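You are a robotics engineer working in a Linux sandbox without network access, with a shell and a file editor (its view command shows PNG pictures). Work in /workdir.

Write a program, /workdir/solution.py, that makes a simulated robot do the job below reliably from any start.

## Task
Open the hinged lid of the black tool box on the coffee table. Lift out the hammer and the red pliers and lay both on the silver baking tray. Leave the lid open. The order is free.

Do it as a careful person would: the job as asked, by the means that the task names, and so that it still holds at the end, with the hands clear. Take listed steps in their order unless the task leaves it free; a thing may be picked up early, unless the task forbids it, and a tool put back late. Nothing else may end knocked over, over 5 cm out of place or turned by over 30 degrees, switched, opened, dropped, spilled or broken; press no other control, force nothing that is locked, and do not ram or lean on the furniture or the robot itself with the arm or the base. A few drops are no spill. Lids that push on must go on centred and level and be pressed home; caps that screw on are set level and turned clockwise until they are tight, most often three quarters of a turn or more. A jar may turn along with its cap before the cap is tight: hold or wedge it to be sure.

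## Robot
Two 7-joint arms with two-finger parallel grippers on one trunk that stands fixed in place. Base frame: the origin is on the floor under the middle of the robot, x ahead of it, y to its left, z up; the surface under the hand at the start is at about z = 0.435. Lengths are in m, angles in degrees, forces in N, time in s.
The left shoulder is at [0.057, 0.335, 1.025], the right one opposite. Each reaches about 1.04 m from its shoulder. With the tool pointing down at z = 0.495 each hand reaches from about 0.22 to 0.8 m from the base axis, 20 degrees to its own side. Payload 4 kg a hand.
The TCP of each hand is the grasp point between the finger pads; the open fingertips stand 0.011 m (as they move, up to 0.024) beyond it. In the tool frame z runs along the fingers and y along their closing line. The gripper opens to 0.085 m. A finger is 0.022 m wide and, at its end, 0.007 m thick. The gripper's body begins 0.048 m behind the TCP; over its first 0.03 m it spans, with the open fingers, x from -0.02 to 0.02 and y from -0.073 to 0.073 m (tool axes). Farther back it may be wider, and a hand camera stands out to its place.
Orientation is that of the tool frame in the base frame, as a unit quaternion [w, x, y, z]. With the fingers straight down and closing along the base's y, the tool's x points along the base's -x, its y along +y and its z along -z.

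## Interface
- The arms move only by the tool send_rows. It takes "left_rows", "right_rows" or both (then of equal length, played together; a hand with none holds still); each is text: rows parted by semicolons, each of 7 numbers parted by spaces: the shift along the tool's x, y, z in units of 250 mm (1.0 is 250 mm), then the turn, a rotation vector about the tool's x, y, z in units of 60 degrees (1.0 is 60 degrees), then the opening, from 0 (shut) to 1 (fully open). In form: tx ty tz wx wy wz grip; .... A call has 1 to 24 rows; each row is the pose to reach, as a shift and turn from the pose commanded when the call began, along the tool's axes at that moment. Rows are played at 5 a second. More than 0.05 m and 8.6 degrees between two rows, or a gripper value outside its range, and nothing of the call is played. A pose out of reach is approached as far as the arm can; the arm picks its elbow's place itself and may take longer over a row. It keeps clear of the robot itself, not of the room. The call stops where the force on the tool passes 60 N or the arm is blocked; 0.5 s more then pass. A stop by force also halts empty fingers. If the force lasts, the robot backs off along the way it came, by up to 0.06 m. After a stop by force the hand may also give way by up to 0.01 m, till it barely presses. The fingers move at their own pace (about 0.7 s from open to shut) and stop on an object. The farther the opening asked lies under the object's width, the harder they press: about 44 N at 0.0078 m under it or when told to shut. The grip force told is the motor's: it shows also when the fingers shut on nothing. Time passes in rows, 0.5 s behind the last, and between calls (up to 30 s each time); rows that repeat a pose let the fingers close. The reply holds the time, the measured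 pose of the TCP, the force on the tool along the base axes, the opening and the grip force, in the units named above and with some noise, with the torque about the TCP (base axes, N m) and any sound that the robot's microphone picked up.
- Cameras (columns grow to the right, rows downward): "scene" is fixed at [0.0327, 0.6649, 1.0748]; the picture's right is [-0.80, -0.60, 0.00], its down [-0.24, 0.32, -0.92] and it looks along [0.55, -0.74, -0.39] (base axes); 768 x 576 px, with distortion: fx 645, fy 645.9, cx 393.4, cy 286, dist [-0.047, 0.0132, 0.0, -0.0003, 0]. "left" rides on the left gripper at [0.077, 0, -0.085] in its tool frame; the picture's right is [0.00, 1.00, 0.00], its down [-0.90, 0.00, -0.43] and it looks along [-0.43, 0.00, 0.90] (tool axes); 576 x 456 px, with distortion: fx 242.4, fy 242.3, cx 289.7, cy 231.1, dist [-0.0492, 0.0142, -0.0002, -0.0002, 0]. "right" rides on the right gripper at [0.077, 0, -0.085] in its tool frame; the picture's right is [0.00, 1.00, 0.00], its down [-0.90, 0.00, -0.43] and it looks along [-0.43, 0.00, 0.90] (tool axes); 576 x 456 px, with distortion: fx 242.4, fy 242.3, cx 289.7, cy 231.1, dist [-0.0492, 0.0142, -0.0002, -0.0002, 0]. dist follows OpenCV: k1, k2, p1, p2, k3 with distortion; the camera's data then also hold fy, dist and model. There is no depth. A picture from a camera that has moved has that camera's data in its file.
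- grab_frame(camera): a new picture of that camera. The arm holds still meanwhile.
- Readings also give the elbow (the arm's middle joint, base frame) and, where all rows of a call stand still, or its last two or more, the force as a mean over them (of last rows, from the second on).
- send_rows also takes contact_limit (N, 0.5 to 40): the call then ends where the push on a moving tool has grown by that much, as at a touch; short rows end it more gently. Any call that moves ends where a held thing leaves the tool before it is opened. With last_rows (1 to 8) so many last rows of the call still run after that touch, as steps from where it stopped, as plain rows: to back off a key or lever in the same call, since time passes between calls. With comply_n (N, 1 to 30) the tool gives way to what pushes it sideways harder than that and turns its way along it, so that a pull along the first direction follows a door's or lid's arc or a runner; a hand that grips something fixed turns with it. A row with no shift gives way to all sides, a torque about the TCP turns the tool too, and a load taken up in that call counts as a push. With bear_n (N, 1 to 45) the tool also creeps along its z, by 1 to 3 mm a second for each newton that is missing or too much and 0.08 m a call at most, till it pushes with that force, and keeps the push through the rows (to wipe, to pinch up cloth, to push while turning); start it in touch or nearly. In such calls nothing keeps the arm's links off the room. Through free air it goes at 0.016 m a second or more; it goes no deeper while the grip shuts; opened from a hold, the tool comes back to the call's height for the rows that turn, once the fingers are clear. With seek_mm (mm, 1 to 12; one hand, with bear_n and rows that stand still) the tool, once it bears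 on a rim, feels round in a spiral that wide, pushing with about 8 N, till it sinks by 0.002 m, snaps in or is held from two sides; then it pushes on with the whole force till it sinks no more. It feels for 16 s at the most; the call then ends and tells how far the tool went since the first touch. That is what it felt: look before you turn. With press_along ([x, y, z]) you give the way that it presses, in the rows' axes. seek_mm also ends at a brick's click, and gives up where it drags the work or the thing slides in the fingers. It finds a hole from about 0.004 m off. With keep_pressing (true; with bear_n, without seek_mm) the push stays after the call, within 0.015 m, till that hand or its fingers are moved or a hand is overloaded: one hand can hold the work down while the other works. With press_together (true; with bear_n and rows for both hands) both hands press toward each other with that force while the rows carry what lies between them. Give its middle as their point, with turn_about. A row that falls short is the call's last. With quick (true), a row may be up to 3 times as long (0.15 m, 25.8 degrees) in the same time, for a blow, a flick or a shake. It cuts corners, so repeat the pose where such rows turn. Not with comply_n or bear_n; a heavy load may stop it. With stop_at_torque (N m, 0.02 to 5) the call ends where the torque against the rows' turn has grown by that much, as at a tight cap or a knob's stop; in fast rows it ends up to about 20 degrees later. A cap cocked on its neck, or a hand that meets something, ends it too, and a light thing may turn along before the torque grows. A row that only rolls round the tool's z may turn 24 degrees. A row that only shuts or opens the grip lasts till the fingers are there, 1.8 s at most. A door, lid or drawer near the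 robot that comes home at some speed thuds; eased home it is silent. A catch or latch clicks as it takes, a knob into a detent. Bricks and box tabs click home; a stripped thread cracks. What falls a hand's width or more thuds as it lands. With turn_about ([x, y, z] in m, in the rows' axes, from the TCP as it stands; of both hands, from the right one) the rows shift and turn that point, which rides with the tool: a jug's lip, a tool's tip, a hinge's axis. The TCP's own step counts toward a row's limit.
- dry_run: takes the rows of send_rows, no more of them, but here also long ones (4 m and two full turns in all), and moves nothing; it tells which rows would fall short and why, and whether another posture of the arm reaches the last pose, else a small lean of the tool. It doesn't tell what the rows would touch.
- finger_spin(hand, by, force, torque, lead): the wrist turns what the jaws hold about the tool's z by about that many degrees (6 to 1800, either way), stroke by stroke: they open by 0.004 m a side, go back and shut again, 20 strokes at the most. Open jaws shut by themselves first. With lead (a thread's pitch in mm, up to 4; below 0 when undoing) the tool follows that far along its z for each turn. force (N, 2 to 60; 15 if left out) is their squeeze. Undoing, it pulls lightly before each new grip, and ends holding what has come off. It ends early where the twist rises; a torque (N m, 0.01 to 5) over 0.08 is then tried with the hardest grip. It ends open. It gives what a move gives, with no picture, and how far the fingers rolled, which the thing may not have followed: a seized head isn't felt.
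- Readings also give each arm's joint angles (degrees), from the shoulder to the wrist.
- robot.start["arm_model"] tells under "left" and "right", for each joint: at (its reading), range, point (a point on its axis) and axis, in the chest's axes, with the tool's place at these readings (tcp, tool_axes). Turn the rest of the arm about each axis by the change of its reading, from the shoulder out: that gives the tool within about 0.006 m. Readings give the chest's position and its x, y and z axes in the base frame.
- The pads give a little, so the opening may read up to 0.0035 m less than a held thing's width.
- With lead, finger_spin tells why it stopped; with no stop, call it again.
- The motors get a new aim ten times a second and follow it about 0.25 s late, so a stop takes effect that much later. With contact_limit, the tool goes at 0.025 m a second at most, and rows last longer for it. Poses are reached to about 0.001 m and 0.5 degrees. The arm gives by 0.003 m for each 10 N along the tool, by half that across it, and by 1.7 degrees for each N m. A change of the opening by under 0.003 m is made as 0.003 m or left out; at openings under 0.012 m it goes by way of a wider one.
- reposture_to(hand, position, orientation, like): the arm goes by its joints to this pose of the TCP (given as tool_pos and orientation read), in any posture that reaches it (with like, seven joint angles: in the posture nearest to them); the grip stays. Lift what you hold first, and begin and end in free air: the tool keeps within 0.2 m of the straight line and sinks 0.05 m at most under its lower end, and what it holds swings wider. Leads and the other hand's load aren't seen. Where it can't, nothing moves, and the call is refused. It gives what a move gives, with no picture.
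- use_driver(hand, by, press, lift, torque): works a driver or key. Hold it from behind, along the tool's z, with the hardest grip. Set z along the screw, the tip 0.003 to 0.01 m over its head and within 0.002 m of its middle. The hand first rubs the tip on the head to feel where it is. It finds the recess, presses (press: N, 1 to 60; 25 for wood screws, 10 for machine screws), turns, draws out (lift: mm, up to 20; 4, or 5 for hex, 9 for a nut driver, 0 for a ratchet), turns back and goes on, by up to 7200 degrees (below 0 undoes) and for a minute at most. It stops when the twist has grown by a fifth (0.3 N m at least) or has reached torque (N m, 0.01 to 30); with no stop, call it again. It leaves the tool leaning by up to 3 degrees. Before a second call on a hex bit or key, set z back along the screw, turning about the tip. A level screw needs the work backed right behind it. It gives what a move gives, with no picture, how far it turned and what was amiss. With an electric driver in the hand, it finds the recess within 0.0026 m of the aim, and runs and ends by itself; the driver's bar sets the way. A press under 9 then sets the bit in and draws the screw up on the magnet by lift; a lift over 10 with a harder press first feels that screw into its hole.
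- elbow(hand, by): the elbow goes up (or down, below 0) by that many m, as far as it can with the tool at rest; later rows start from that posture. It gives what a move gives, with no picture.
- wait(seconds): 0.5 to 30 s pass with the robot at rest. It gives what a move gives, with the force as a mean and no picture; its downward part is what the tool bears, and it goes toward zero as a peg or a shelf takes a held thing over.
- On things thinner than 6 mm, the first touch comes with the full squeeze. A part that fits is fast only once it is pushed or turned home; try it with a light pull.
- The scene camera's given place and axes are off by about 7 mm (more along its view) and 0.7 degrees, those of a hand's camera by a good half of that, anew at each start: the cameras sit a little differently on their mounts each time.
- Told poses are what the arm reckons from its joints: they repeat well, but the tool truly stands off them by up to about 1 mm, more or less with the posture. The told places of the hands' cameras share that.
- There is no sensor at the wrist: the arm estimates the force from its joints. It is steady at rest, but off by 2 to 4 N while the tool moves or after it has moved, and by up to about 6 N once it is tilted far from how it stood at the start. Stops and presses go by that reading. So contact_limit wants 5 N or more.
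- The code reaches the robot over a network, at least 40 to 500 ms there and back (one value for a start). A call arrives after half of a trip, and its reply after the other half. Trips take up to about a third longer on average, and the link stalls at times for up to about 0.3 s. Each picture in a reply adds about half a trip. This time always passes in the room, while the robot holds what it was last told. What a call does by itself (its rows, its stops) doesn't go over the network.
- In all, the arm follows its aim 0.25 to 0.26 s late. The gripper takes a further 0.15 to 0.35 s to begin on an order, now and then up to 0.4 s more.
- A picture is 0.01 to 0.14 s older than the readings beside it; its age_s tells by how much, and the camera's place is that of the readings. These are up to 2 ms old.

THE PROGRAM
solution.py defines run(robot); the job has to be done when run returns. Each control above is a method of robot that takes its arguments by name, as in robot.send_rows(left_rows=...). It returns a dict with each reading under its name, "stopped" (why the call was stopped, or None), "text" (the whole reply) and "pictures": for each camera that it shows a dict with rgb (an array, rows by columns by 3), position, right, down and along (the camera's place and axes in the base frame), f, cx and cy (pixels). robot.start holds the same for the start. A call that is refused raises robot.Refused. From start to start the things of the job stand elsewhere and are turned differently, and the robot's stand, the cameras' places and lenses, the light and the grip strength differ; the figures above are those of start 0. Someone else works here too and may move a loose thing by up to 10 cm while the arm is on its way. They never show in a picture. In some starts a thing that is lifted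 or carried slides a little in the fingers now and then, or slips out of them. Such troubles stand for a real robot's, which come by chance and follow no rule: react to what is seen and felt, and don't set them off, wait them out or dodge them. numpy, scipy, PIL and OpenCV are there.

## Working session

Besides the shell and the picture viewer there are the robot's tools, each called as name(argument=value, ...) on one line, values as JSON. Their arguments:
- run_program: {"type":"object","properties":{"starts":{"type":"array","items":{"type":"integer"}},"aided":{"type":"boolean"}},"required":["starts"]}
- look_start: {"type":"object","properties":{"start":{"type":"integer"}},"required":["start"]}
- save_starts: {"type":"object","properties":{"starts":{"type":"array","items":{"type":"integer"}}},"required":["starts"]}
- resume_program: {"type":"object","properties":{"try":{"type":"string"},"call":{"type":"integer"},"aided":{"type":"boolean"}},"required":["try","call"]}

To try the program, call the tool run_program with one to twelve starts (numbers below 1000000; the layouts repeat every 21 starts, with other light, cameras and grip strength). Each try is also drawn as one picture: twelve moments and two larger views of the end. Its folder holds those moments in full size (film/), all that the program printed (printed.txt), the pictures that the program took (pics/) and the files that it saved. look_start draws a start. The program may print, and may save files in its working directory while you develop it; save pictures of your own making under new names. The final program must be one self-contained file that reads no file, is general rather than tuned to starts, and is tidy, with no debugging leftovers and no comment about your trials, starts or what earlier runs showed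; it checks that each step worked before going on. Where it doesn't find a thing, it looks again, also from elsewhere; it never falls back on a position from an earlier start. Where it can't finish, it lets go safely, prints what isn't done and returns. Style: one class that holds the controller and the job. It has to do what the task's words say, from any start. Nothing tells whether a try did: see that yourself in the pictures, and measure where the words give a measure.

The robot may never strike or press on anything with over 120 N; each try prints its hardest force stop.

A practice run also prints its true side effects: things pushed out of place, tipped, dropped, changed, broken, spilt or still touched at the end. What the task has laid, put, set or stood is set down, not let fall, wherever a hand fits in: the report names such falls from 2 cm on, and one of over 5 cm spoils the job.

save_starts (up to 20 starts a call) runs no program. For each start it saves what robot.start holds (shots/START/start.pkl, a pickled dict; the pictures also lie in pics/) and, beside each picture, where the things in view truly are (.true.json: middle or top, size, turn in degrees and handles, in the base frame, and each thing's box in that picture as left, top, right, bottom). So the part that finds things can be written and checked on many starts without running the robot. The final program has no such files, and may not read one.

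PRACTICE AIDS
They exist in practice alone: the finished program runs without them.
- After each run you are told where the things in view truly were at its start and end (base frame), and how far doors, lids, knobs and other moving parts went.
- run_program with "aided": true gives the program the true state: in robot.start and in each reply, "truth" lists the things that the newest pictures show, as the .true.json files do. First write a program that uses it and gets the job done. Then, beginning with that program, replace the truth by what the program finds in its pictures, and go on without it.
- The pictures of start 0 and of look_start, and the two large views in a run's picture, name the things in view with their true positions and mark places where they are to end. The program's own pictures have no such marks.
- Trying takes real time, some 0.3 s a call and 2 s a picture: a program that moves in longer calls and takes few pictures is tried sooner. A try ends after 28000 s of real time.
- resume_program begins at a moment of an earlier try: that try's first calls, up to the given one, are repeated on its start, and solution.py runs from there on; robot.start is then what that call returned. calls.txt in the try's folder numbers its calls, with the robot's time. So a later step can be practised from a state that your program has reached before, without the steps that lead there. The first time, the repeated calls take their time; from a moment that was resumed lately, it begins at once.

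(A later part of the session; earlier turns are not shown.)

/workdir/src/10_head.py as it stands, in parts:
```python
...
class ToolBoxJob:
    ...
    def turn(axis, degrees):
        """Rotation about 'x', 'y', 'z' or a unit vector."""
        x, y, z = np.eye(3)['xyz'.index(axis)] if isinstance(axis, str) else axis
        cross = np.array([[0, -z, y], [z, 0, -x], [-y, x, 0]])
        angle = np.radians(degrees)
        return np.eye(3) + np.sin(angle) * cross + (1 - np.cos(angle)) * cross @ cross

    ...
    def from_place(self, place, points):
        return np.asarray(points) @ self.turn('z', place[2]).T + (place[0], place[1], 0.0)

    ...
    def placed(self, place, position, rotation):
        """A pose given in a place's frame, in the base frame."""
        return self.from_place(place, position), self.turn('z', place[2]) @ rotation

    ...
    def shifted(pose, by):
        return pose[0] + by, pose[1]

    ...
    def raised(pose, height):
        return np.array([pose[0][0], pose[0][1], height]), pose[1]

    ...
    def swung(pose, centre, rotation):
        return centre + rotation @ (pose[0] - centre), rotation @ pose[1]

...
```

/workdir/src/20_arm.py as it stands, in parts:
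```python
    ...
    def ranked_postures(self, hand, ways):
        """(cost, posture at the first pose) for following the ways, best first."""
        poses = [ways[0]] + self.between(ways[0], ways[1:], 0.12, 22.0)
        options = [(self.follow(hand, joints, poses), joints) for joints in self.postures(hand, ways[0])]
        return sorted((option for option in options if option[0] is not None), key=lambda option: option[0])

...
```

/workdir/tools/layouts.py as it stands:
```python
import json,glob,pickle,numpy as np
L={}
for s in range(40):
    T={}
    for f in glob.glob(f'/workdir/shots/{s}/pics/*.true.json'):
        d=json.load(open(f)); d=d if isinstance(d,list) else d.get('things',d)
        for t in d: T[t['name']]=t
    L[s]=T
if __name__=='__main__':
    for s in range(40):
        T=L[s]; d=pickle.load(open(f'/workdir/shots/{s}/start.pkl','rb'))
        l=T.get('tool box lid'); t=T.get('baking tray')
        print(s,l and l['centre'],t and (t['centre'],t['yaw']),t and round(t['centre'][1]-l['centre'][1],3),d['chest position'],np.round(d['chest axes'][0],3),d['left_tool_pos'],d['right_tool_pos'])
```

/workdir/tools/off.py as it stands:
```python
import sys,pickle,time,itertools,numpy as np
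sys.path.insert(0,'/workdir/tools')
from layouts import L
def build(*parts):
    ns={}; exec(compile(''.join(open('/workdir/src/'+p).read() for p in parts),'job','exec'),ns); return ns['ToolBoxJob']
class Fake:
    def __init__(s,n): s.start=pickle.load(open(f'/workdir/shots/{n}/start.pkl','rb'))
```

run_program(starts=[42,62,73,83,84,104,13,15], aided=true)

```text
start 42: the program ran to its end; ended at 109 s after 34 calls; force stops 0; side effects: none; picture: runs/016_start42/film.png
truly, at the start (base frame, m): tool box lid middle [0.406, 0.061, 0.602], turned to -0.0 degrees (shut 0.0, open 105.0); baking tray middle [0.59, -0.287, 0.444], turned -3.0 degrees
truly, at the end (base frame, m): tool box lid middle [0.406, 0.065, 0.602], turned to -0.0 degrees (shut 0.0, open 105.0); baking tray middle [0.59, -0.287, 0.444], turned -3.0 degrees; tool box middle [0.406, 0.064, 0.496], turned 180.0 degrees
truly, parts that move: tool box lid turns from 0 (shut) to 105 (open) degrees: -0 at the start, -0 to 0.1 on the way, -0 at the end
pry 43.4 left [0.345, 0.1689, 0.5464] F [-5.1, 22.0, -0.5] T [-0.24, 0.03, -0.94] gap 0.087 q [-45.5, 100.3, -25.3, 108.1, 126.9, -21.3, 6.6] [[-106.6, 91.8, 550.3], [-14.7, 93.8, 549.9]] 
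pry 45.4 left [0.3458, 0.1663, 0.5467] F [-6.6, 25.2, 1.2] T [-0.16, -0.02, -0.99] gap 0.087 q [-44.9, 100.2, -25.5, 108.1, 126.7, -21.0, 6.6] [[-105.9, 89.4, 550.6], [-13.9, 91.0, 550.1]] 
pry 47.3 left [0.3465, 0.1657, 0.549] F [-6.9, 24.4, -1.6] T [-0.27, -0.19, -0.93] gap 0.087 q [-48.7, 102.0, -27.9, 109.7, 126.9, -17.1, 12.0] [[-105.3, 88.7, 549.8], [-13.5, 90.5, 555.6]] 
pry 49.5 left [0.3472, 0.1652, 0.5502] F [-6.0, 24.8, -4.7] T [-0.11, 0.59, -0.69] gap 0.0866 q [-52.2, 104.0, -30.1, 111.1, 126.8, -13.1, 16.2] [[-104.4, 87.7, 548.7], [-13.1, 90.4, 558.9]] 
pry 51.5 left [0.3483, 0.165, 0.5479] F [-1.9, 23.1, -6.7] T [-0.07, 0.73, -0.46] gap 0.0862 q [-57.2, 107.4, -33.2, 112.7, 128.0, -6.9, 21.2] [[-102.9, 86.8, 543.3], [-12.4, 90.8, 559.3]] 
pry 53.4 left [0.3488, 0.1642, 0.5456] F [2.2, 20.9, -9.2] T [0.0, 0.76, 0.15] gap 0.0862 q [-62.4, 111.3, -35.7, 114.3, 130.5, -0.8, 25.6] [[-101.8, 85.7, 537.7], [-12.6, 90.3, 559.8]] 
pry 55.4 left [0.3474, 0.164, 0.5428] F [0.9, 22.1, -9.3] T [-0.09, 0.51, 0.51] gap 0.0862 q [-67.2, 114.9, -37.2, 115.6, 133.7, 4.1, 29.3] [[-102.4, 85.3, 531.7], [-14.9, 90.1, 559.6]] 
pry True
{'name': 'tool box lid', 'centre': [0.406, 0.065, 0.602], 'handles': [[0.406, 0.171, 0.565]], 'moves': 'turns', 'axis': [1.0, 0.0, 0.0], 'pivot': [0.406, -0.042, 0.559], 'now': -0.0, 'shut_open': [0.0, 105.0]}
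swing False
True
{'name': 'tool box lid', 'centre': [0.406, 0.065, 0.602], 'handles': [[0.406, 0.171, 0.565]], 'moves': 'turns', 'axis': [1.0, 0.0, 0.0], 'pivot': [0.406, -0.042, 0.559], 'now': -0.0, 'shut_open': [0.0, 105.0]}
{'name': 'baking tray', 'centre': [0.59, -0.287, 0.444], 'size': [0.39, 0.27, 0.018], 'yaw': -3.0, 'tilt': 0, 'foot_top_z': [0.435, 0.453]}
{'name': 'tool box', 'centre': [0.406, 0.064, 0.496], 'size': [0.4, 0.208, 0.123], 'yaw': 180.0, 'tilt': 0, 'foot_top_z': [0.435, 0.558]}

start 62: the program ran to its end; ended at 142 s after 44 calls; force stops 0; side effects: none; picture: runs/016_start62/film.png
truly, at the start (base frame, m): tool box lid middle [0.424, 0.061, 0.602], turned to -0.0 degrees (shut 0.0, open 105.0); baking tray middle [0.402, -0.23, 0.444], turned 7.0 degrees
truly, at the end (base frame, m): tool box lid middle [0.429, 0.047, 0.602], turned to -0.0 degrees (shut 0.0, open 105.0); baking tray middle [0.402, -0.23, 0.444], turned 7.0 degrees; tool box middle [0.429, 0.046, 0.496], turned 179.0 degrees
truly, parts that move: tool box lid turns from 0 (shut) to 105 (open) degrees: -0 at the start, -0 to 0.1 on the way, -0 at the end
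.8, 93.6, 550.6], [-14.8, 95.8, 550.1]] 
pry 49.5 left [0.3635, 0.1691, 0.5464] F [-7.4, 26.4, -0.2] T [-0.6, -0.22, -0.74] gap 0.0867 q [-42.8, 99.1, -24.6, 105.5, 126.6, -24.8, 4.4] [[-106.1, 92.0, 550.5], [-14.1, 94.1, 550.0]] 
pry 51.7 left [0.3641, 0.169, 0.5491] F [-8.1, 25.8, -0.5] T [-0.3, -0.3, -0.74] gap 0.0867 q [-46.2, 100.5, -27.1, 107.4, 126.2, -20.6, 9.9] [[-105.6, 91.7, 550.0], [-13.8, 94.1, 555.7]] 
pry 54.0 left [0.3648, 0.1685, 0.5501] F [-8.3, 24.7, -2.9] T [-0.49, 0.25, -0.1] gap 0.0864 q [-49.4, 102.2, -29.1, 108.7, 125.9, -17.1, 14.3] [[-104.8, 90.8, 548.8], [-13.4, 94.0, 558.8]] 
pry 56.2 left [0.366, 0.168, 0.5476] F [-3.5, 21.0, -7.2] T [-0.21, 0.5, 0.09] gap 0.086 q [-54.0, 105.3, -32.3, 110.3, 126.3, -11.2, 19.9] [[-103.2, 89.7, 543.2], [-12.6, 93.9, 559.0]] 
pry 58.5 left [0.3667, 0.1678, 0.5452] F [0.1, 22.6, -7.3] T [-0.19, 0.6, 0.1] gap 0.086 q [-59.3, 109.2, -35.5, 111.9, 128.0, -4.5, 25.3] [[-101.8, 89.1, 537.3], [-12.7, 94.1, 559.5]] 
pry 60.9 left [0.3653, 0.1683, 0.5426] F [-2.4, 1.0, -2.5] T [-0.2, -0.21, 0.31] gap 0.0857 q [-62.6, 111.7, -36.9, 112.9, 129.1, -0.7, 28.8] [[-102.8, 89.5, 532.5], [-14.7, 94.5, 558.6]] stopped in row 7 (left hand): the held thing left the tool; the commanded pose is now the measured one
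pry True
{'name': 'tool box lid', 'centre': [0.427, 0.05, 0.602], 'handles': [[0.428, 0.156, 0.565]], 'moves': 'turns', 'axis': [1.0, -0.01, 0.0], 'pivot': [0.426, -0.057, 0.559], 'now': -0.0, 'shut_open': [0.0, 105.0]}
bar 113.4 right [0.3971, 0.0472, 0.6469] F [0.4, 4.3, -1.4] T [0.0, -0.08, -0.14] gap 0.0221 q [50.9, 61.1, -13.4, 109.4, -78.1, -31.6, -155.3] 
bar up 116.2 right [0.3971, 0.0307, 0.6528] F [-0.9, 2.1, -25.1] T [-0.66, -0.13, -0.19] gap 0.0224 q [35.5, 64.0, -28.4, 117.8, -56.5, -43.1, -168.9] [ 0.4  4.3 -1.4] 9.949800214479009 
swung 116.2 right [0.3971, 0.0307, 0.6528] F [-0.9, 2.1, -25.1] T [-0.66, -0.13, -0.19] gap 0.0224 q [35.5, 64.0, -28.4, 117.8, -56.5, -43.1, -168.9] 9.949800214479009 
swing False
True
{'name': 'tool box lid', 'centre': [0.429, 0.047, 0.602], 'handles': [[0.43, 0.152, 0.565]], 'moves': 'turns', 'axis': [1.0, -0.01, 0.0], 'pivot': [0.428, -0.06, 0.559], 'now': -0.0, 'shut_open': [0.0, 105.0]}
{'name': 'baking tray', 'centre': [0.402, -0.23, 0.444], 'size': [0.39, 0.27, 0.018], 'yaw': 7.0, 'tilt': 0, 'foot_top_z': [0.435, 0.453]}
{'name': 'tool box', 'centre': [0.429, 0.046, 0.496], 'size': [0.4, 0.208, 0.123], 'yaw': 179.0, 'tilt': 0, 'foot_top_z': [0.435, 0.558]}

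start 73: the program ran to its end; ended at 139 s after 44 calls; force stops 0; side effects: none; picture: runs/016_start73/film.png
truly, at the start (base frame, m): tool box lid middle [0.433, 0.061, 0.602], turned to -0.0 degrees (shut 0.0, open 105.0); baking tray middle [0.421, -0.227, 0.444], turned -1.0 degrees
truly, at the end (base frame, m): tool box lid middle [0.435, 0.047, 0.602], turned to -0.0 degrees (shut 0.0, open 105.0); baking tray middle [0.421, -0.227, 0.444], turned -1.0 degrees; tool box middle [0.435, 0.046, 0.496], turned 179.0 degrees
truly, parts that move: tool box lid turns from 0 (shut) to 105 (open) degrees: -0 at the start, -0 to 0.1 on the way, -0 at the end
3, 3.4] [[-106.4, 92.5, 550.4], [-14.4, 95.0, 550.3]] 
pry 48.7 left [0.3732, 0.168, 0.5467] F [-5.6, 25.8, 1.8] T [0.05, -0.03, -0.76] gap 0.0868 q [-41.7, 98.5, -24.8, 104.6, 126.3, -25.2, 3.4] [[-105.4, 90.8, 550.4], [-13.4, 93.0, 550.5]] 
pry 50.8 left [0.3737, 0.1676, 0.5495] F [-5.5, 24.6, 0.6] T [0.07, -0.08, -0.82] gap 0.0868 q [-45.2, 100.0, -27.4, 106.4, 126.0, -21.2, 9.4] [[-105.1, 90.4, 549.8], [-13.4, 92.6, 556.6]] 
pry 52.9 left [0.3742, 0.1672, 0.5499] F [-4.8, 24.8, -5.3] T [-0.07, 0.62, -0.34] gap 0.0864 q [-47.7, 101.4, -29.2, 107.6, 125.6, -18.0, 13.2] [[-104.4, 89.6, 548.4], [-13.0, 92.5, 558.7]] 
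pry 55.3 left [0.3746, 0.1677, 0.5477] F [-0.9, 1.1, -0.5] T [0.19, -0.13, 0.2] gap 0.086 q [-52.0, 104.1, -32.3, 109.4, 125.2, -12.0, 18.9] [[-103.7, 89.6, 543.4], [-13.0, 93.4, 558.7]] stopped in row 7 (left hand): the held thing left the tool; the commanded pose is now the measured one
pry 57.4 left [0.378, 0.1587, 0.5459] F [-2.3, 22.9, -4.8] T [0.08, 0.58, -0.26] gap 0.086 q [-54.8, 107.6, -36.4, 110.7, 125.1, -5.1, 23.6] [[-100.0, 80.8, 539.0], [-10.2, 84.1, 558.8]] 
pry 59.5 left [0.3794, 0.1572, 0.5436] F [2.4, 20.9, -8.5] T [0.2, 0.72, 0.2] gap 0.086 q [-59.7, 111.8, -39.5, 112.0, 127.8, 1.0, 27.6] [[-97.9, 78.9, 533.7], [-9.5, 82.9, 559.1]] 
pry True
{'name': 'tool box lid', 'centre': [0.436, 0.054, 0.602], 'handles': [[0.436, 0.16, 0.565]], 'moves': 'turns', 'axis': [1.0, 0.0, 0.0], 'pivot': [0.437, -0.053, 0.559], 'now': -0.0, 'shut_open': [0.0, 105.0]}
bar 110.6 right [0.4064, 0.0524, 0.6464] F [0.0, 3.2, 0.8] T [-0.21, 0.12, 0.19] gap 0.022 q [51.6, 61.3, -11.7, 107.7, -80.0, -30.1, -153.0] 
bar up 113.3 right [0.4052, 0.0341, 0.6521] F [0.7, 0.7, -23.0] T [-0.34, 0.44, 0.1] gap 0.0224 q [36.2, 63.5, -26.5, 116.5, -56.8, -40.8, -168.5] [0.  3.2 0.8] 10.085795644022097 
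swung 113.3 right [0.4052, 0.0341, 0.6521] F [0.7, 0.7, -23.0] T [-0.34, 0.44, 0.1] gap 0.0224 q [36.2, 63.5, -26.5, 116.5, -56.8, -40.8, -168.5] 10.085795644022097 
swing False
True
{'name': 'tool box lid', 'centre': [0.435, 0.047, 0.602], 'handles': [[0.436, 0.153, 0.565]], 'moves': 'turns', 'axis': [1.0, -0.01, 0.0], 'pivot': [0.434, -0.06, 0.559], 'now': -0.0, 'shut_open': [0.0, 105.0]}
{'name': 'baking tray', 'centre': [0.421, -0.227, 0.444], 'size': [0.39, 0.27, 0.018], 'yaw': -1.0, 'tilt': 0, 'foot_top_z': [0.435, 0.453]}
{'name': 'tool box', 'centre': [0.435, 0.046, 0.496], 'size': [0.4, 0.208, 0.123], 'yaw': 179.0, 'tilt': 0, 'foot_top_z': [0.435, 0.558]}

start 83: the program ran to its end; ended at 142 s after 47 calls; force stops 0; side effects: none; picture: runs/016_start83/film.png
truly, at the start (base frame, m): tool box lid middle [0.424, 0.061, 0.602], turned to -0.0 degrees (shut 0.0, open 105.0); baking tray middle [0.402, -0.23, 0.444], turned 7.0 degrees
truly, at the end (base frame, m): tool box lid middle [0.425, -0.119, 0.652], turned to 105.0 degrees (shut 0.0, open 105.0); hammer middle [0.426, 0.03, 0.455], turned 180.0 degrees; baking tray middle [0.402, -0.23, 0.444], turned 7.0 degrees; pliers middle [0.426, 0.123, 0.447], turned 180.0 degrees; tool box middle [0.426, 0.055, 0.496], turned 180.0 degrees
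truly, parts that move: tool box lid turns from 0 (shut) to 105 (open) degrees: -0 at the start, -0 to 105 on the way, 105 at the end
.3647, 0.1688, 0.5493] F [-4.8, 24.7, -3.1] T [-0.61, 0.15, -0.79] gap 0.0867 q [-46.4, 100.5, -27.5, 107.3, 127.6, -20.0, 8.9] [[-105.1, 91.8, 550.0], [-13.3, 93.6, 556.0]] 
pry 49.8 left [0.365, 0.1683, 0.5503] F [-2.1, 24.1, -4.3] T [-0.42, 0.91, -0.87] gap 0.0864 q [-49.6, 102.3, -29.5, 108.6, 127.5, -16.8, 13.2] [[-104.6, 90.7, 548.8], [-13.3, 93.6, 559.2]] 
pry 51.7 left [0.3665, 0.1679, 0.553] F [-3.9, 25.0, -6.6] T [-0.46, -0.15, -0.84] gap 0.0864 q [-54.3, 105.1, -32.6, 110.5, 129.0, -11.4, 19.5] [[-102.9, 90.6, 547.0], [-12.9, 92.9, 566.1]] 
pry 53.6 left [0.3657, 0.168, 0.5551] F [-3.5, 26.3, -6.8] T [-0.43, -0.05, -0.87] gap 0.0864 q [-58.1, 107.4, -34.3, 111.8, 130.6, -8.4, 23.7] [[-103.1, 90.6, 546.2], [-14.6, 93.1, 571.0]] 
pry 55.6 left [0.3656, 0.1678, 0.5583] F [-1.1, 22.2, -7.6] T [-0.04, 0.04, -0.8] gap 0.0864 q [-61.5, 109.5, -35.6, 112.9, 132.8, -5.9, 27.5] [[-102.5, 90.5, 546.2], [-16.0, 92.8, 577.3]] 
pry True
{'name': 'tool box lid', 'centre': [0.426, 0.055, 0.606], 'handles': [[0.427, 0.162, 0.574]], 'moves': 'turns', 'axis': [1.0, -0.01, 0.0], 'pivot': [0.426, -0.05, 0.559], 'now': 2.4, 'shut_open': [0.0, 105.0]}
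bar 99.1 right [0.3983, 0.0522, 0.646] F [-1.9, -1.6, -0.2] T [-0.03, -0.25, -0.11] gap 0.0221 q [79.0, 63.1, 26.6, 109.2, 49.3, -1.6, 61.8] 
bar up 101.6 right [0.3981, 0.0388, 0.6597] F [-0.8, 2.8, -5.0] T [-0.25, -0.31, -0.41] gap 0.0221 q [85.0, 65.8, 40.2, 119.2, 40.9, -24.0, 64.4] [-1.9 -1.6 -0.2] 10.962862036079542 
swung 110.6 right [0.3973, -0.1532, 0.6468] F [-1.1, 3.9, -7.0] T [-0.57, 0.1, -0.54] gap 0.0221 q [-14.8, 113.3, 8.0, 97.0, 87.7, -112.4, 115.6] 102.01867247265875 
swing True
True
{'name': 'tool box lid', 'centre': [0.425, -0.119, 0.652], 'handles': [[0.425, -0.112, 0.764]], 'moves': 'turns', 'axis': [1.0, -0.01, 0.0], 'pivot': [0.426, -0.051, 0.559], 'now': 105.0, 'shut_open': [0.0, 105.0]}
{'name': 'hammer', 'centre': [0.426, 0.03, 0.455], 'size': [0.31, 0.106, 0.031], 'yaw': 180.0, 'tilt': 0, 'foot_top_z': [0.439, 0.47], 'handles': [[0.496, 0.03, 0.452]]}
{'name': 'baking tray', 'centre': [0.402, -0.23, 0.444], 'size': [0.39, 0.27, 0.018], 'yaw': 7.0, 'tilt': 0, 'foot_top_z': [0.435, 0.453]}
{'name': 'pliers', 'centre': [0.426, 0.123, 0.447], 'size': [0.173, 0.04, 0.016], 'yaw': 180.0, 'tilt': 1, 'foot_top_z': [0.437, 0.456], 'handles': [[0.466, 0.115, 0.446]]}
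{'name': 'tool box', 'centre': [0.426, 0.055, 0.496], 'size': [0.4, 0.208, 0.123], 'yaw': 180.0, 'tilt': 0, 'foot_top_z': [0.435, 0.558]}

start 84: the program ran to its end; ended at 110 s after 34 calls; force stops 0; side effects: none; picture: runs/016_start84/film.png
truly, at the start (base frame, m): tool box lid middle [0.406, 0.061, 0.602], turned to -0.0 degrees (shut 0.0, open 105.0); baking tray middle [0.59, -0.287, 0.444], turned -3.0 degrees
truly, at the end (base frame, m): tool box lid middle [0.409, 0.054, 0.606], turned to 2.3 degrees (shut 0.0, open 105.0); hammer middle [0.408, 0.029, 0.455], turned 179.0 degrees; baking tray middle [0.59, -0.287, 0.444], turned -3.0 degrees; tool box middle [0.409, 0.054, 0.496], turned 179.0 degrees
truly, parts that move: tool box lid turns from 0 (shut) to 105 (open) degrees: -0 at the start, -0 to 5.2 on the way, 2.3 at the end
pry 44.1 left [0.3458, 0.1679, 0.5466] F [-1.7, 22.2, -0.5] T [-0.43, 0.5, -1.11] gap 0.0867 q [-45.8, 100.6, -25.6, 108.2, 126.6, -20.9, 7.1] [[-105.7, 90.5, 550.5], [-13.8, 93.1, 550.1]] 
pry 46.1 left [0.3463, 0.1661, 0.5465] F [-2.6, 25.0, 0.8] T [-0.36, 0.45, -1.34] gap 0.0867 q [-45.4, 100.6, -25.7, 108.1, 126.4, -20.8, 7.1] [[-105.3, 88.9, 550.3], [-13.4, 91.1, 550.2]] 
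pry 48.1 left [0.3468, 0.165, 0.549] F [-2.3, 25.5, -1.3] T [-0.3, 0.44, -1.41] gap 0.0867 q [-49.1, 102.3, -28.3, 110.0, 126.4, -16.3, 12.5] [[-105.0, 87.8, 549.8], [-13.2, 90.0, 555.5]] 
pry 50.1 left [0.3474, 0.1645, 0.5508] F [-2.9, 24.0, -5.5] T [-0.31, 1.17, -1.03] gap 0.0865 q [-52.1, 104.0, -30.2, 111.2, 126.8, -13.0, 16.6] [[-104.3, 87.1, 549.2], [-12.9, 89.6, 559.7]] 
pry 52.0 left [0.3481, 0.1638, 0.554] F [-1.7, 23.6, -3.8] T [-0.12, 0.37, -1.26] gap 0.0865 q [-57.0, 106.8, -33.1, 113.1, 128.8, -7.6, 22.1] [[-103.3, 86.7, 548.1], [-13.3, 88.6, 566.9]] 
pry 54.0 left [0.3481, 0.1636, 0.5565] F [-2.1, 25.5, -4.3] T [-0.25, 0.61, -1.31] gap 0.0865 q [-60.3, 108.9, -34.3, 114.0, 130.8, -5.4, 25.6] [[-102.9, 86.4, 547.8], [-14.2, 88.5, 572.2]] 
pry 56.0 left [0.3469, 0.1633, 0.5592] F [-2.7, 26.0, -5.1] T [-0.19, 0.37, -1.12] gap 0.0865 q [-65.5, 112.1, -36.1, 116.0, 133.7, -0.6, 29.7] [[-103.2, 85.8, 547.2], [-16.5, 88.4, 577.8]] 
pry True
{'name': 'tool box lid', 'centre': [0.409, 0.054, 0.606], 'handles': [[0.41, 0.161, 0.574]], 'moves': 'turns', 'axis': [1.0, -0.02, 0.0], 'pivot': [0.407, -0.052, 0.559], 'now': 2.3, 'shut_open': [0.0, 105.0]}
swing False
True
{'name': 'tool box lid', 'centre': [0.409, 0.054, 0.606], 'handles': [[0.41, 0.161, 0.574]], 'moves': 'turns', 'axis': [1.0, -0.02, 0.0], 'pivot': [0.407, -0.052, 0.559], 'now': 2.3, 'shut_open': [0.0, 105.0]}
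{'name': 'baking tray', 'centre': [0.59, -0.287, 0.444], 'size': [0.39, 0.27, 0.018], 'yaw': -3.0, 'tilt': 0, 'foot_top_z': [0.435, 0.453]}
{'name': 'tool box', 'centre': [0.409, 0.054, 0.496], 'size': [0.4, 0.208, 0.123], 'yaw': 179.0, 'tilt': 0, 'foot_top_z': [0.435, 0.558]}

start 104: the program ran to its end; ended at 147 s after 47 calls; force stops 0; side effects: none; picture: runs/016_start104/film.png
truly, at the start (base frame, m): tool box lid middle [0.424, 0.061, 0.602], turned to -0.0 degrees (shut 0.0, open 105.0); baking tray middle [0.402, -0.23, 0.444], turned 7.0 degrees
truly, at the end (base frame, m): tool box lid middle [0.423, -0.122, 0.652], turned to 105.0 degrees (shut 0.0, open 105.0); hammer middle [0.425, 0.027, 0.455], turned 179.0 degrees; baking tray middle [0.402, -0.23, 0.444], turned 7.0 degrees; pliers middle [0.426, 0.12, 0.447], turned 179.0 degrees; tool box middle [0.425, 0.052, 0.496], turned 179.0 degrees
truly, parts that move: tool box lid turns from 0 (shut) to 105 (open) degrees: -0 at the start, -0 to 105 on the way, 105 at the end
ry 50.4 left [0.3652, 0.168, 0.5497] F [-6.2, 24.8, 3.4] T [0.26, 0.25, -0.7] gap 0.0868 q [-45.8, 100.2, -27.1, 107.3, 126.3, -20.6, 9.7] [[-104.6, 90.9, 550.5], [-12.8, 92.9, 556.3]] 
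pry 52.5 left [0.3654, 0.168, 0.55] F [-3.4, 22.5, -2.0] T [0.21, 1.12, -0.9] gap 0.0864 q [-48.9, 101.9, -29.2, 108.7, 125.8, -16.9, 13.9] [[-104.2, 90.5, 548.8], [-12.8, 93.3, 558.5]] 
pry 54.5 left [0.3659, 0.1667, 0.5533] F [-4.3, 26.0, 0.8] T [0.59, 0.2, -0.89] gap 0.0864 q [-53.8, 104.8, -32.6, 110.8, 127.2, -11.1, 20.9] [[-103.5, 89.6, 547.3], [-13.5, 91.5, 566.2]] 
pry 56.6 left [0.3659, 0.1666, 0.5561] F [-3.4, 24.8, -0.8] T [0.66, 0.49, -1.01] gap 0.0864 q [-57.6, 107.1, -34.4, 112.0, 129.0, -8.1, 25.1] [[-103.0, 89.4, 547.1], [-14.5, 91.5, 572.0]] 
pry 58.6 left [0.3655, 0.1666, 0.559] F [-3.8, 25.1, -2.5] T [0.45, 0.26, -0.97] gap 0.0864 q [-61.6, 109.7, -36.2, 113.5, 131.0, -4.3, 29.0] [[-102.6, 89.3, 547.0], [-15.9, 91.5, 577.6]] 
pry True
{'name': 'tool box lid', 'centre': [0.427, 0.056, 0.606], 'handles': [[0.428, 0.163, 0.574]], 'moves': 'turns', 'axis': [1.0, -0.01, 0.0], 'pivot': [0.426, -0.049, 0.559], 'now': 2.4, 'shut_open': [0.0, 105.0]}
bar 109.3 right [0.3969, 0.0545, 0.6458] F [0.2, -3.2, 3.1] T [0.19, 0.22, 0.21] gap 0.022 q [79.2, 63.1, 26.1, 108.8, -125.5, 0.6, -124.9] 
bar up 112.0 right [0.3967, 0.0408, 0.6595] F [0.7, 0.2, -5.5] T [0.19, 0.49, 0.19] gap 0.022 q [86.0, 66.4, 41.2, 119.0, -136.9, 24.4, -119.3] [ 0.2 -3.2  3.1] 10.889919550956314 
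swung 121.3 right [0.3924, -0.1529, 0.6491] F [0.1, -0.5, -3.1] T [-0.41, 0.42, 0.33] gap 0.022 q [-15.7, 114.2, 7.1, 98.3, -92.0, 112.4, -62.4] 102.50580301413389 
swing True
True
{'name': 'tool box lid', 'centre': [0.423, -0.122, 0.652], 'handles': [[0.423, -0.115, 0.764]], 'moves': 'turns', 'axis': [1.0, -0.02, 0.0], 'pivot': [0.424, -0.054, 0.559], 'now': 105.0, 'shut_open': [0.0, 105.0]}
{'name': 'hammer', 'centre': [0.425, 0.027, 0.455], 'size': [0.31, 0.106, 0.031], 'yaw': 179.0, 'tilt': 0, 'foot_top_z': [0.439, 0.47], 'handles': [[0.495, 0.026, 0.452]]}
{'name': 'baking tray', 'centre': [0.402, -0.23, 0.444], 'size': [0.39, 0.27, 0.018], 'yaw': 7.0, 'tilt': 0, 'foot_top_z': [0.435, 0.453]}
{'name': 'pliers', 'centre': [0.426, 0.12, 0.447], 'size': [0.173, 0.04, 0.016], 'yaw': 179.0, 'tilt': 1, 'foot_top_z': [0.437, 0.456], 'handles': [[0.466, 0.112, 0.446]]}
{'name': 'tool box', 'centre': [0.425, 0.052, 0.496], 'size': [0.4, 0.208, 0.123], 'yaw': 179.0, 'tilt': 0, 'foot_top_z': [0.435, 0.558]}

start 13: the program ran to its end; ended at 128 s after 47 calls; force stops 0; side effects: none; picture: runs/016_start13/film.png
truly, at the start (base frame, m): tool box lid middle [0.718, 0.161, 0.602], turned to -0.0 degrees (shut 0.0, open 105.0); baking tray middle [0.617, -0.183, 0.444], turned 177.0 degrees
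truly, at the end (base frame, m): tool box lid middle [0.723, -0.033, 0.652], turned to 105.0 degrees (shut 0.0, open 105.0); hammer middle [0.724, 0.117, 0.455], turned 180.0 degrees; baking tray middle [0.617, -0.183, 0.444], turned 177.0 degrees; pliers middle [0.724, 0.21, 0.447], turned 180.0 degrees; tool box middle [0.724, 0.142, 0.496], turned 180.0 degrees
truly, parts that move: tool box lid turns from 0 (shut) to 105 (open) degrees: -0 at the start, -0 to 105 on the way, 105 at the end
.1, 41.3, 145.6, -67.2, -41.2] [[-106.1, 88.9, 550.1], [-14.4, 92.1, 556.6]] 
pry 46.2 left [0.6575, 0.2659, 0.5512] F [0.1, 24.8, -0.1] T [-0.23, 0.65, -1.09] gap 0.0865 q [-27.7, 100.6, -23.0, 45.0, 144.8, -64.0, -37.1] [[-105.9, 87.8, 549.5], [-14.6, 91.8, 560.3]] 
pry 48.2 left [0.6589, 0.266, 0.555] F [3.5, 5.1, -1.3] T [-0.5, -0.18, -0.49] gap 0.0857 q [-28.5, 99.8, -23.6, 47.5, 143.9, -61.9, -32.4] [[-104.5, 88.3, 550.4], [-14.0, 91.5, 566.9]] stopped in row 7 (left hand): the held thing left the tool; the commanded pose is now the measured one
pry 50.1 left [0.6583, 0.2566, 0.5567] F [0.1, 22.5, -2.7] T [-0.48, 0.15, -0.91] gap 0.0868 q [-29.2, 98.5, -24.8, 52.5, 142.8, -57.0, -27.0] [[-104.7, 79.1, 549.0], [-15.5, 81.7, 571.3]] 
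pry 52.1 left [0.6588, 0.2545, 0.5591] F [-0.2, 24.3, -3.0] T [-0.27, 0.13, -1.04] gap 0.0865 q [-30.5, 98.2, -26.4, 55.5, 142.1, -54.0, -21.5] [[-103.6, 77.1, 548.1], [-16.2, 79.5, 576.7]] 
pry True
{'name': 'tool box lid', 'centre': [0.725, 0.142, 0.606], 'handles': [[0.725, 0.249, 0.574]], 'moves': 'turns', 'axis': [1.0, 0.0, 0.0], 'pivot': [0.724, 0.037, 0.559], 'now': 2.2, 'shut_open': [0.0, 105.0]}
bar 97.9 right [0.6952, 0.1397, 0.6456] F [1.3, -0.9, -0.4] T [0.31, 0.23, 0.18] gap 0.0221 q [34.9, 83.5, -26.4, 39.9, -123.8, -47.5, -69.6] 
bar up 100.5 right [0.6951, 0.1255, 0.66] F [2.6, 0.8, -1.7] T [0.16, 0.01, -0.07] gap 0.0221 q [28.8, 77.3, -25.7, 55.0, -121.2, -33.5, -77.5] [ 1.3 -0.9 -0.4] 10.692104708715206 
swung 109.5 right [0.6937, -0.0661, 0.6469] F [-0.4, 2.2, -5.4] T [0.08, -0.02, 0.22] gap 0.0221 q [-11.5, 111.6, -21.6, 50.3, -92.4, 79.5, -109.9] 101.67540826620309 
swing True
True
{'name': 'tool box lid', 'centre': [0.723, -0.033, 0.652], 'handles': [[0.723, -0.025, 0.764]], 'moves': 'turns', 'axis': [1.0, 0.0, 0.0], 'pivot': [0.724, 0.036, 0.559], 'now': 105.0, 'shut_open': [0.0, 105.0]}
{'name': 'hammer', 'centre': [0.724, 0.117, 0.455], 'size': [0.31, 0.106, 0.031], 'yaw': 180.0, 'tilt': 0, 'foot_top_z': [0.439, 0.47], 'handles': [[0.794, 0.116, 0.452]]}
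{'name': 'baking tray', 'centre': [0.617, -0.183, 0.444], 'size': [0.39, 0.27, 0.018], 'yaw': 177.0, 'tilt': 0, 'foot_top_z': [0.435, 0.453]}
{'name': 'pliers', 'centre': [0.724, 0.21, 0.447], 'size': [0.173, 0.04, 0.016], 'yaw': 180.0, 'tilt': 1, 'foot_top_z': [0.437, 0.456], 'handles': [[0.764, 0.202, 0.446]]}
{'name': 'tool box', 'centre': [0.724, 0.142, 0.496], 'size': [0.4, 0.208, 0.123], 'yaw': 180.0, 'tilt': 0, 'foot_top_z': [0.435, 0.558]}

start 15: the program ran to its end; ended at 124 s after 47 calls; force stops 0; side effects: none; picture: runs/016_start15/film.png
truly, at the start (base frame, m): tool box lid middle [0.706, 0.161, 0.602], turned to -0.0 degrees (shut 0.0, open 105.0); baking tray middle [0.662, -0.143, 0.444], turned -173.0 degrees
truly, at the end (base frame, m): tool box lid middle [0.705, -0.02, 0.652], turned to 105.0 degrees (shut 0.0, open 105.0); hammer middle [0.709, 0.129, 0.455], turned 179.0 degrees; baking tray middle [0.662, -0.143, 0.444], turned -173.0 degrees; pliers middle [0.71, 0.222, 0.447], turned 179.0 degrees; tool box middle [0.709, 0.154, 0.496], turned 179.0 degrees
truly, parts that move: tool box lid turns from 0 (shut) to 105 (open) degrees: -0 at the start, -0 to 105 on the way, 105 at the end
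 left [0.6462, 0.2626, 0.5496] F [-0.4, 25.3, -3.8] T [0.02, 0.16, -1.41] gap 0.0863 q [-27.1, 100.2, -21.9, 45.7, 145.2, -64.9, -39.1] [[-105.5, 85.1, 549.9], [-13.8, 87.8, 556.6]] 
pry 44.0 left [0.646, 0.2628, 0.5513] F [0.7, 24.4, -8.3] T [-0.1, 0.65, -1.38] gap 0.0861 q [-28.5, 99.4, -23.0, 49.2, 144.4, -61.7, -34.8] [[-105.5, 85.0, 549.3], [-14.3, 88.4, 560.7]] 
pry 45.9 left [0.6466, 0.262, 0.5549] F [-0.7, 24.4, -6.5] T [0.26, 0.23, -1.42] gap 0.0861 q [-30.0, 98.6, -24.6, 53.1, 143.8, -58.0, -28.7] [[-104.7, 84.4, 549.0], [-14.7, 87.3, 567.9]] 
pry 48.0 left [0.6468, 0.2615, 0.5578] F [-2.0, 26.2, -4.8] T [0.33, 0.14, -1.21] gap 0.0861 q [-31.5, 98.1, -26.1, 56.2, 143.3, -54.9, -23.6] [[-104.0, 83.9, 548.9], [-15.4, 86.8, 573.7]] 
pry 50.0 left [0.6466, 0.2618, 0.5604] F [0.1, 26.4, -6.9] T [0.23, 0.34, -1.27] gap 0.0861 q [-33.3, 98.1, -27.9, 59.0, 142.6, -52.1, -17.8] [[-103.4, 84.2, 548.4], [-16.8, 87.1, 579.3]] 
pry True
{'name': 'tool box lid', 'centre': [0.71, 0.155, 0.606], 'handles': [[0.711, 0.262, 0.573]], 'moves': 'turns', 'axis': [1.0, -0.01, 0.0], 'pivot': [0.708, 0.05, 0.559], 'now': 2.0, 'shut_open': [0.0, 105.0]}
bar 94.8 right [0.6804, 0.154, 0.6452] F [-0.2, -1.3, 0.7] T [0.51, -0.14, 0.35] gap 0.0221 q [37.0, 83.2, -25.1, 40.4, -124.0, -47.7, -73.0] 
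bar up 97.3 right [0.6798, 0.1403, 0.6595] F [1.5, 4.4, -1.9] T [-0.17, 0.14, -0.12] gap 0.0221 q [31.3, 76.8, -23.9, 55.9, -121.0, -33.2, -81.6] [-0.2 -1.3  0.7] 10.69636202463777 
swung 106.3 right [0.6753, -0.0524, 0.6479] F [-2.9, 2.9, -6.5] T [0.03, 0.54, 0.39] gap 0.0221 q [-4.2, 108.7, -8.7, 56.8, -109.1, 88.3, -105.8] 101.88508779399153 
swing True
True
{'name': 'tool box lid', 'centre': [0.705, -0.02, 0.652], 'handles': [[0.706, -0.013, 0.764]], 'moves': 'turns', 'axis': [1.0, -0.02, 0.0], 'pivot': [0.707, 0.048, 0.559], 'now': 105.0, 'shut_open': [0.0, 105.0]}
{'name': 'hammer', 'centre': [0.709, 0.129, 0.455], 'size': [0.31, 0.106, 0.031], 'yaw': 179.0, 'tilt': 0, 'foot_top_z': [0.439, 0.47], 'handles': [[0.778, 0.127, 0.452]]}
{'name': 'baking tray', 'centre': [0.662, -0.143, 0.444], 'size': [0.39, 0.27, 0.018], 'yaw': -173.0, 'tilt': 0, 'foot_top_z': [0.435, 0.453]}
{'name': 'pliers', 'centre': [0.71, 0.222, 0.447], 'size': [0.173, 0.04, 0.016], 'yaw': 179.0, 'tilt': 1, 'foot_top_z': [0.437, 0.456], 'handles': [[0.75, 0.213, 0.446]]}
{'name': 'tool box', 'centre': [0.709, 0.154, 0.496], 'size': [0.4, 0.208, 0.123], 'yaw': 179.0, 'tilt': 0, 'foot_top_z': [0.435, 0.558]}
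```

```bash
cd /workdir && cat > tools/p2.py <<'EOF'
from off import *
from multiprocessing import Pool
J=build('10_head.py','20_arm.py','30_move.py','50_lid.py')
def one(s):
    b=J(Fake(s)); c=L[s]['tool box lid']['centre']; b.box=np.array([c[0],c[1]-0.005,0])
    out=[]
    for flip in (0,180):
      for pitch in (0,12,25,40):
        for along in (-0.03,0.03):
            R=b.turn('y',-pitch)@b.DOWN@b.turn('z',flip)
            g=b.placed(b.box,(along,0,0.642),R); hinge=b.from_place(b.box,b.HINGE)
            ways=[b.swung(g,hinge,b.turn('x',a)) for a in np.linspace(2,102,11)]
            r=b.ranked_postures('right',[b.raised(ways[0],0.87)]+ways)
            if r: out.append((round(float(r[0][0]),2),flip,pitch,along,len(r)))
    out.sort()
    pr=[]
    for slope in (10,20,30):
      for roll in (20,30):
        R=b.turn('y',-roll)@b.turn('z',3)@b.turn('x',slope-90)@b.DOWN@b.turn('z',-90)
        p=b.placed(b.box,np.array([0.012,0.125,0.553])-R@[0.011,-0.0495,0.011],R)
        q=b.shifted(p,[0,-0.04,0]); q2=b.swung(q,q[0]+q[1]@[0.011,0.046,0.011],b.turn('y',-22))
        o=b.shifted(p,[0,0.02,0.1])
        r=b.ranked_postures('left',[b.raised(o,0.87),o,p,q,q2]); pr.append(round(float(r[0][0]),2) if r else None)
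    return s,out,pr
if __name__=='__main__':
    with Pool(2) as P:
        for s,out,pr in P.imap(one,range(21)):
            print(s,L[s]['tool box lid']['centre'][:2],len(out),out[:4],pr)
EOF
cd tools && time python p2.py
```

```text
0 [0.406, 0.061] 11 [(0.28, 0, 0, -0.03, 5), (0.28, 180, 0, -0.03, 6), (0.39, 0, 12, 0.03, 7), (0.39, 180, 12, 0.03, 7)] [0.7, 0.6, 0.64, 0.52, 0.83, 0.85]
1 [0.572, 0.111] 16 [(0.36, 180, 40, -0.03, 5), (0.41, 0, 12, -0.03, 5), (0.41, 180, 12, -0.03, 6), (0.49, 0, 25, 0.03, 7)] [0.48, 0.57, 0.17, 0.24, 0.15, 0.16]
2 [0.57, 0.065] 16 [(0.31, 0, 25, 0.03, 7), (0.31, 180, 25, 0.03, 7), (0.32, 0, 12, -0.03, 5), (0.32, 180, 12, -0.03, 6)] [0.47, 0.5, 0.24, 0.24, 0.15, 0.17]
3 [0.572, 0.111] 16 [(0.36, 180, 40, -0.03, 5), (0.41, 0, 12, -0.03, 5), (0.41, 180, 12, -0.03, 6), (0.49, 0, 25, 0.03, 7)] [0.48, 0.57, 0.17, 0.24, 0.15, 0.16]
4 [0.694, 0.061] 10 [(0.41, 0, 40, -0.03, 4), (0.41, 180, 40, -0.03, 6), (0.52, 0, 25, -0.03, 5), (0.52, 180, 25, -0.03, 6)] [None, None, 0.3, 0.42, 0.14, 0.17]
5 [0.672, 0.061] 10 [(0.38, 0, 25, -0.03, 7), (0.38, 180, 25, -0.03, 7), (0.57, 0, 40, 0.03, 7), (0.57, 180, 40, 0.03, 7)] [1.19, None, 0.24, 0.43, 0.14, 0.16]
6 [0.645, 0.111] 14 [(0.55, 0, 40, 0.03, 3), (0.55, 180, 40, 0.03, 5), (0.62, 0, 25, -0.03, 7), (0.62, 180, 25, -0.03, 7)] [0.99, 1.21, 0.22, 0.4, 0.12, 0.16]
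7 [0.57, 0.166] 14 [(0.51, 180, 40, -0.03, 3), (0.63, 0, 12, -0.03, 5), (0.63, 180, 12, -0.03, 6), (0.81, 0, 25, 0.03, 7)] [0.57, 0.75, 0.17, 0.35, 0.1, 0.16]
8 [0.678, 0.061] 10 [(0.42, 0, 25, -0.03, 7), (0.42, 180, 25, -0.03, 7), (0.63, 0, 40, 0.03, 7), (0.63, 180, 40, 0.03, 7)] [None, None, 0.26, 0.44, 0.14, 0.16]
9 [0.467, 0.111] 15 [(0.12, 0, 12, 0.03, 5), (0.12, 180, 12, 0.03, 6), (0.35, 180, 40, 0.03, 4), (0.43, 0, 12, -0.03, 7)] [1.04, 0.46, 0.41, 0.3, 0.31, 0.23]
10 [0.433, 0.061] 13 [(0.49, 0, 12, -0.03, 7), (0.49, 180, 12, -0.03, 7), (0.57, 0, 12, 0.03, 7), (0.57, 180, 12, 0.03, 7)] [0.82, 0.53, 0.44, 0.4, 0.73, 0.6]
11 [0.57, 0.161] 16 [(0.49, 180, 40, -0.03, 5), (0.6, 0, 12, -0.03, 5), (0.6, 180, 12, -0.03, 6), (0.77, 0, 25, 0.03, 7)] [0.55, 0.74, 0.17, 0.35, 0.1, 0.16]
12 [0.613, 0.111] 14 [(0.36, 0, 25, -0.03, 7), (0.36, 180, 25, -0.03, 6), (0.42, 180, 40, -0.03, 5), (0.77, 0, 25, 0.03, 7)] [0.65, 0.86, 0.18, 0.37, 0.13, 0.27]
13 [0.718, 0.161] 6 [(0.98, 0, 40, -0.03, 3), (0.98, 180, 40, -0.03, 5), (1.46, 0, 25, -0.03, 5), (1.46, 180, 25, -0.03, 6)] [None, None, None, None, 0.12, 0.22]
14 [0.696, 0.161] 10 [(0.8, 0, 40, -0.03, 3), (0.8, 180, 40, -0.03, 5), (1.17, 0, 25, -0.03, 7), (1.17, 180, 25, -0.03, 7)] [None, None, 0.71, 0.92, 0.11, 0.19]
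15 [0.706, 0.161] 8 [(0.87, 0, 40, -0.03, 3), (0.87, 180, 40, -0.03, 5), (1.29, 0, 25, -0.03, 5), (1.29, 180, 25, -0.03, 6)] [None, None, None, None, 0.11, 0.2]
16 [0.52, 0.073] 15 [(0.16, 0, 12, -0.03, 5), (0.16, 180, 12, -0.03, 6), (0.34, 180, 40, -0.03, 3), (0.34, 180, 40, 0.03, 5)] [1.15, 0.45, 0.28, 0.26, 0.15, 0.19]
17 [0.581, 0.161] 14 [(0.56, 180, 40, -0.03, 5), (0.8, 0, 12, -0.03, 5), (0.8, 180, 12, -0.03, 6), (0.89, 0, 25, 0.03, 7)] [0.59, 0.81, 0.17, 0.35, 0.1, 0.23]
18 [0.652, 0.111] 14 [(0.6, 0, 40, 0.03, 3), (0.6, 180, 40, 0.03, 5), (0.7, 0, 25, -0.03, 7), (0.7, 180, 25, -0.03, 7)] [1.13, None, 0.24, 0.41, 0.11, 0.16]
19 [0.674, 0.061] 10 [(0.39, 0, 25, -0.03, 7), (0.39, 180, 25, -0.03, 7), (0.59, 0, 40, 0.03, 7), (0.59, 180, 40, 0.03, 7)] [1.21, None, 0.25, 0.43, 0.14, 0.16]
20 [0.424, 0.061] 13 [(0.37, 0, 0, -0.03, 5), (0.37, 180, 0, -0.03, 6), (0.49, 0, 12, 0.03, 7), (0.5, 180, 12, 0.03, 7)] [0.78, 0.55, 0.5, 0.43, 0.83, 0.63]
real	0m23.346s
user	0m43.888s
sys	0m0.121s
```

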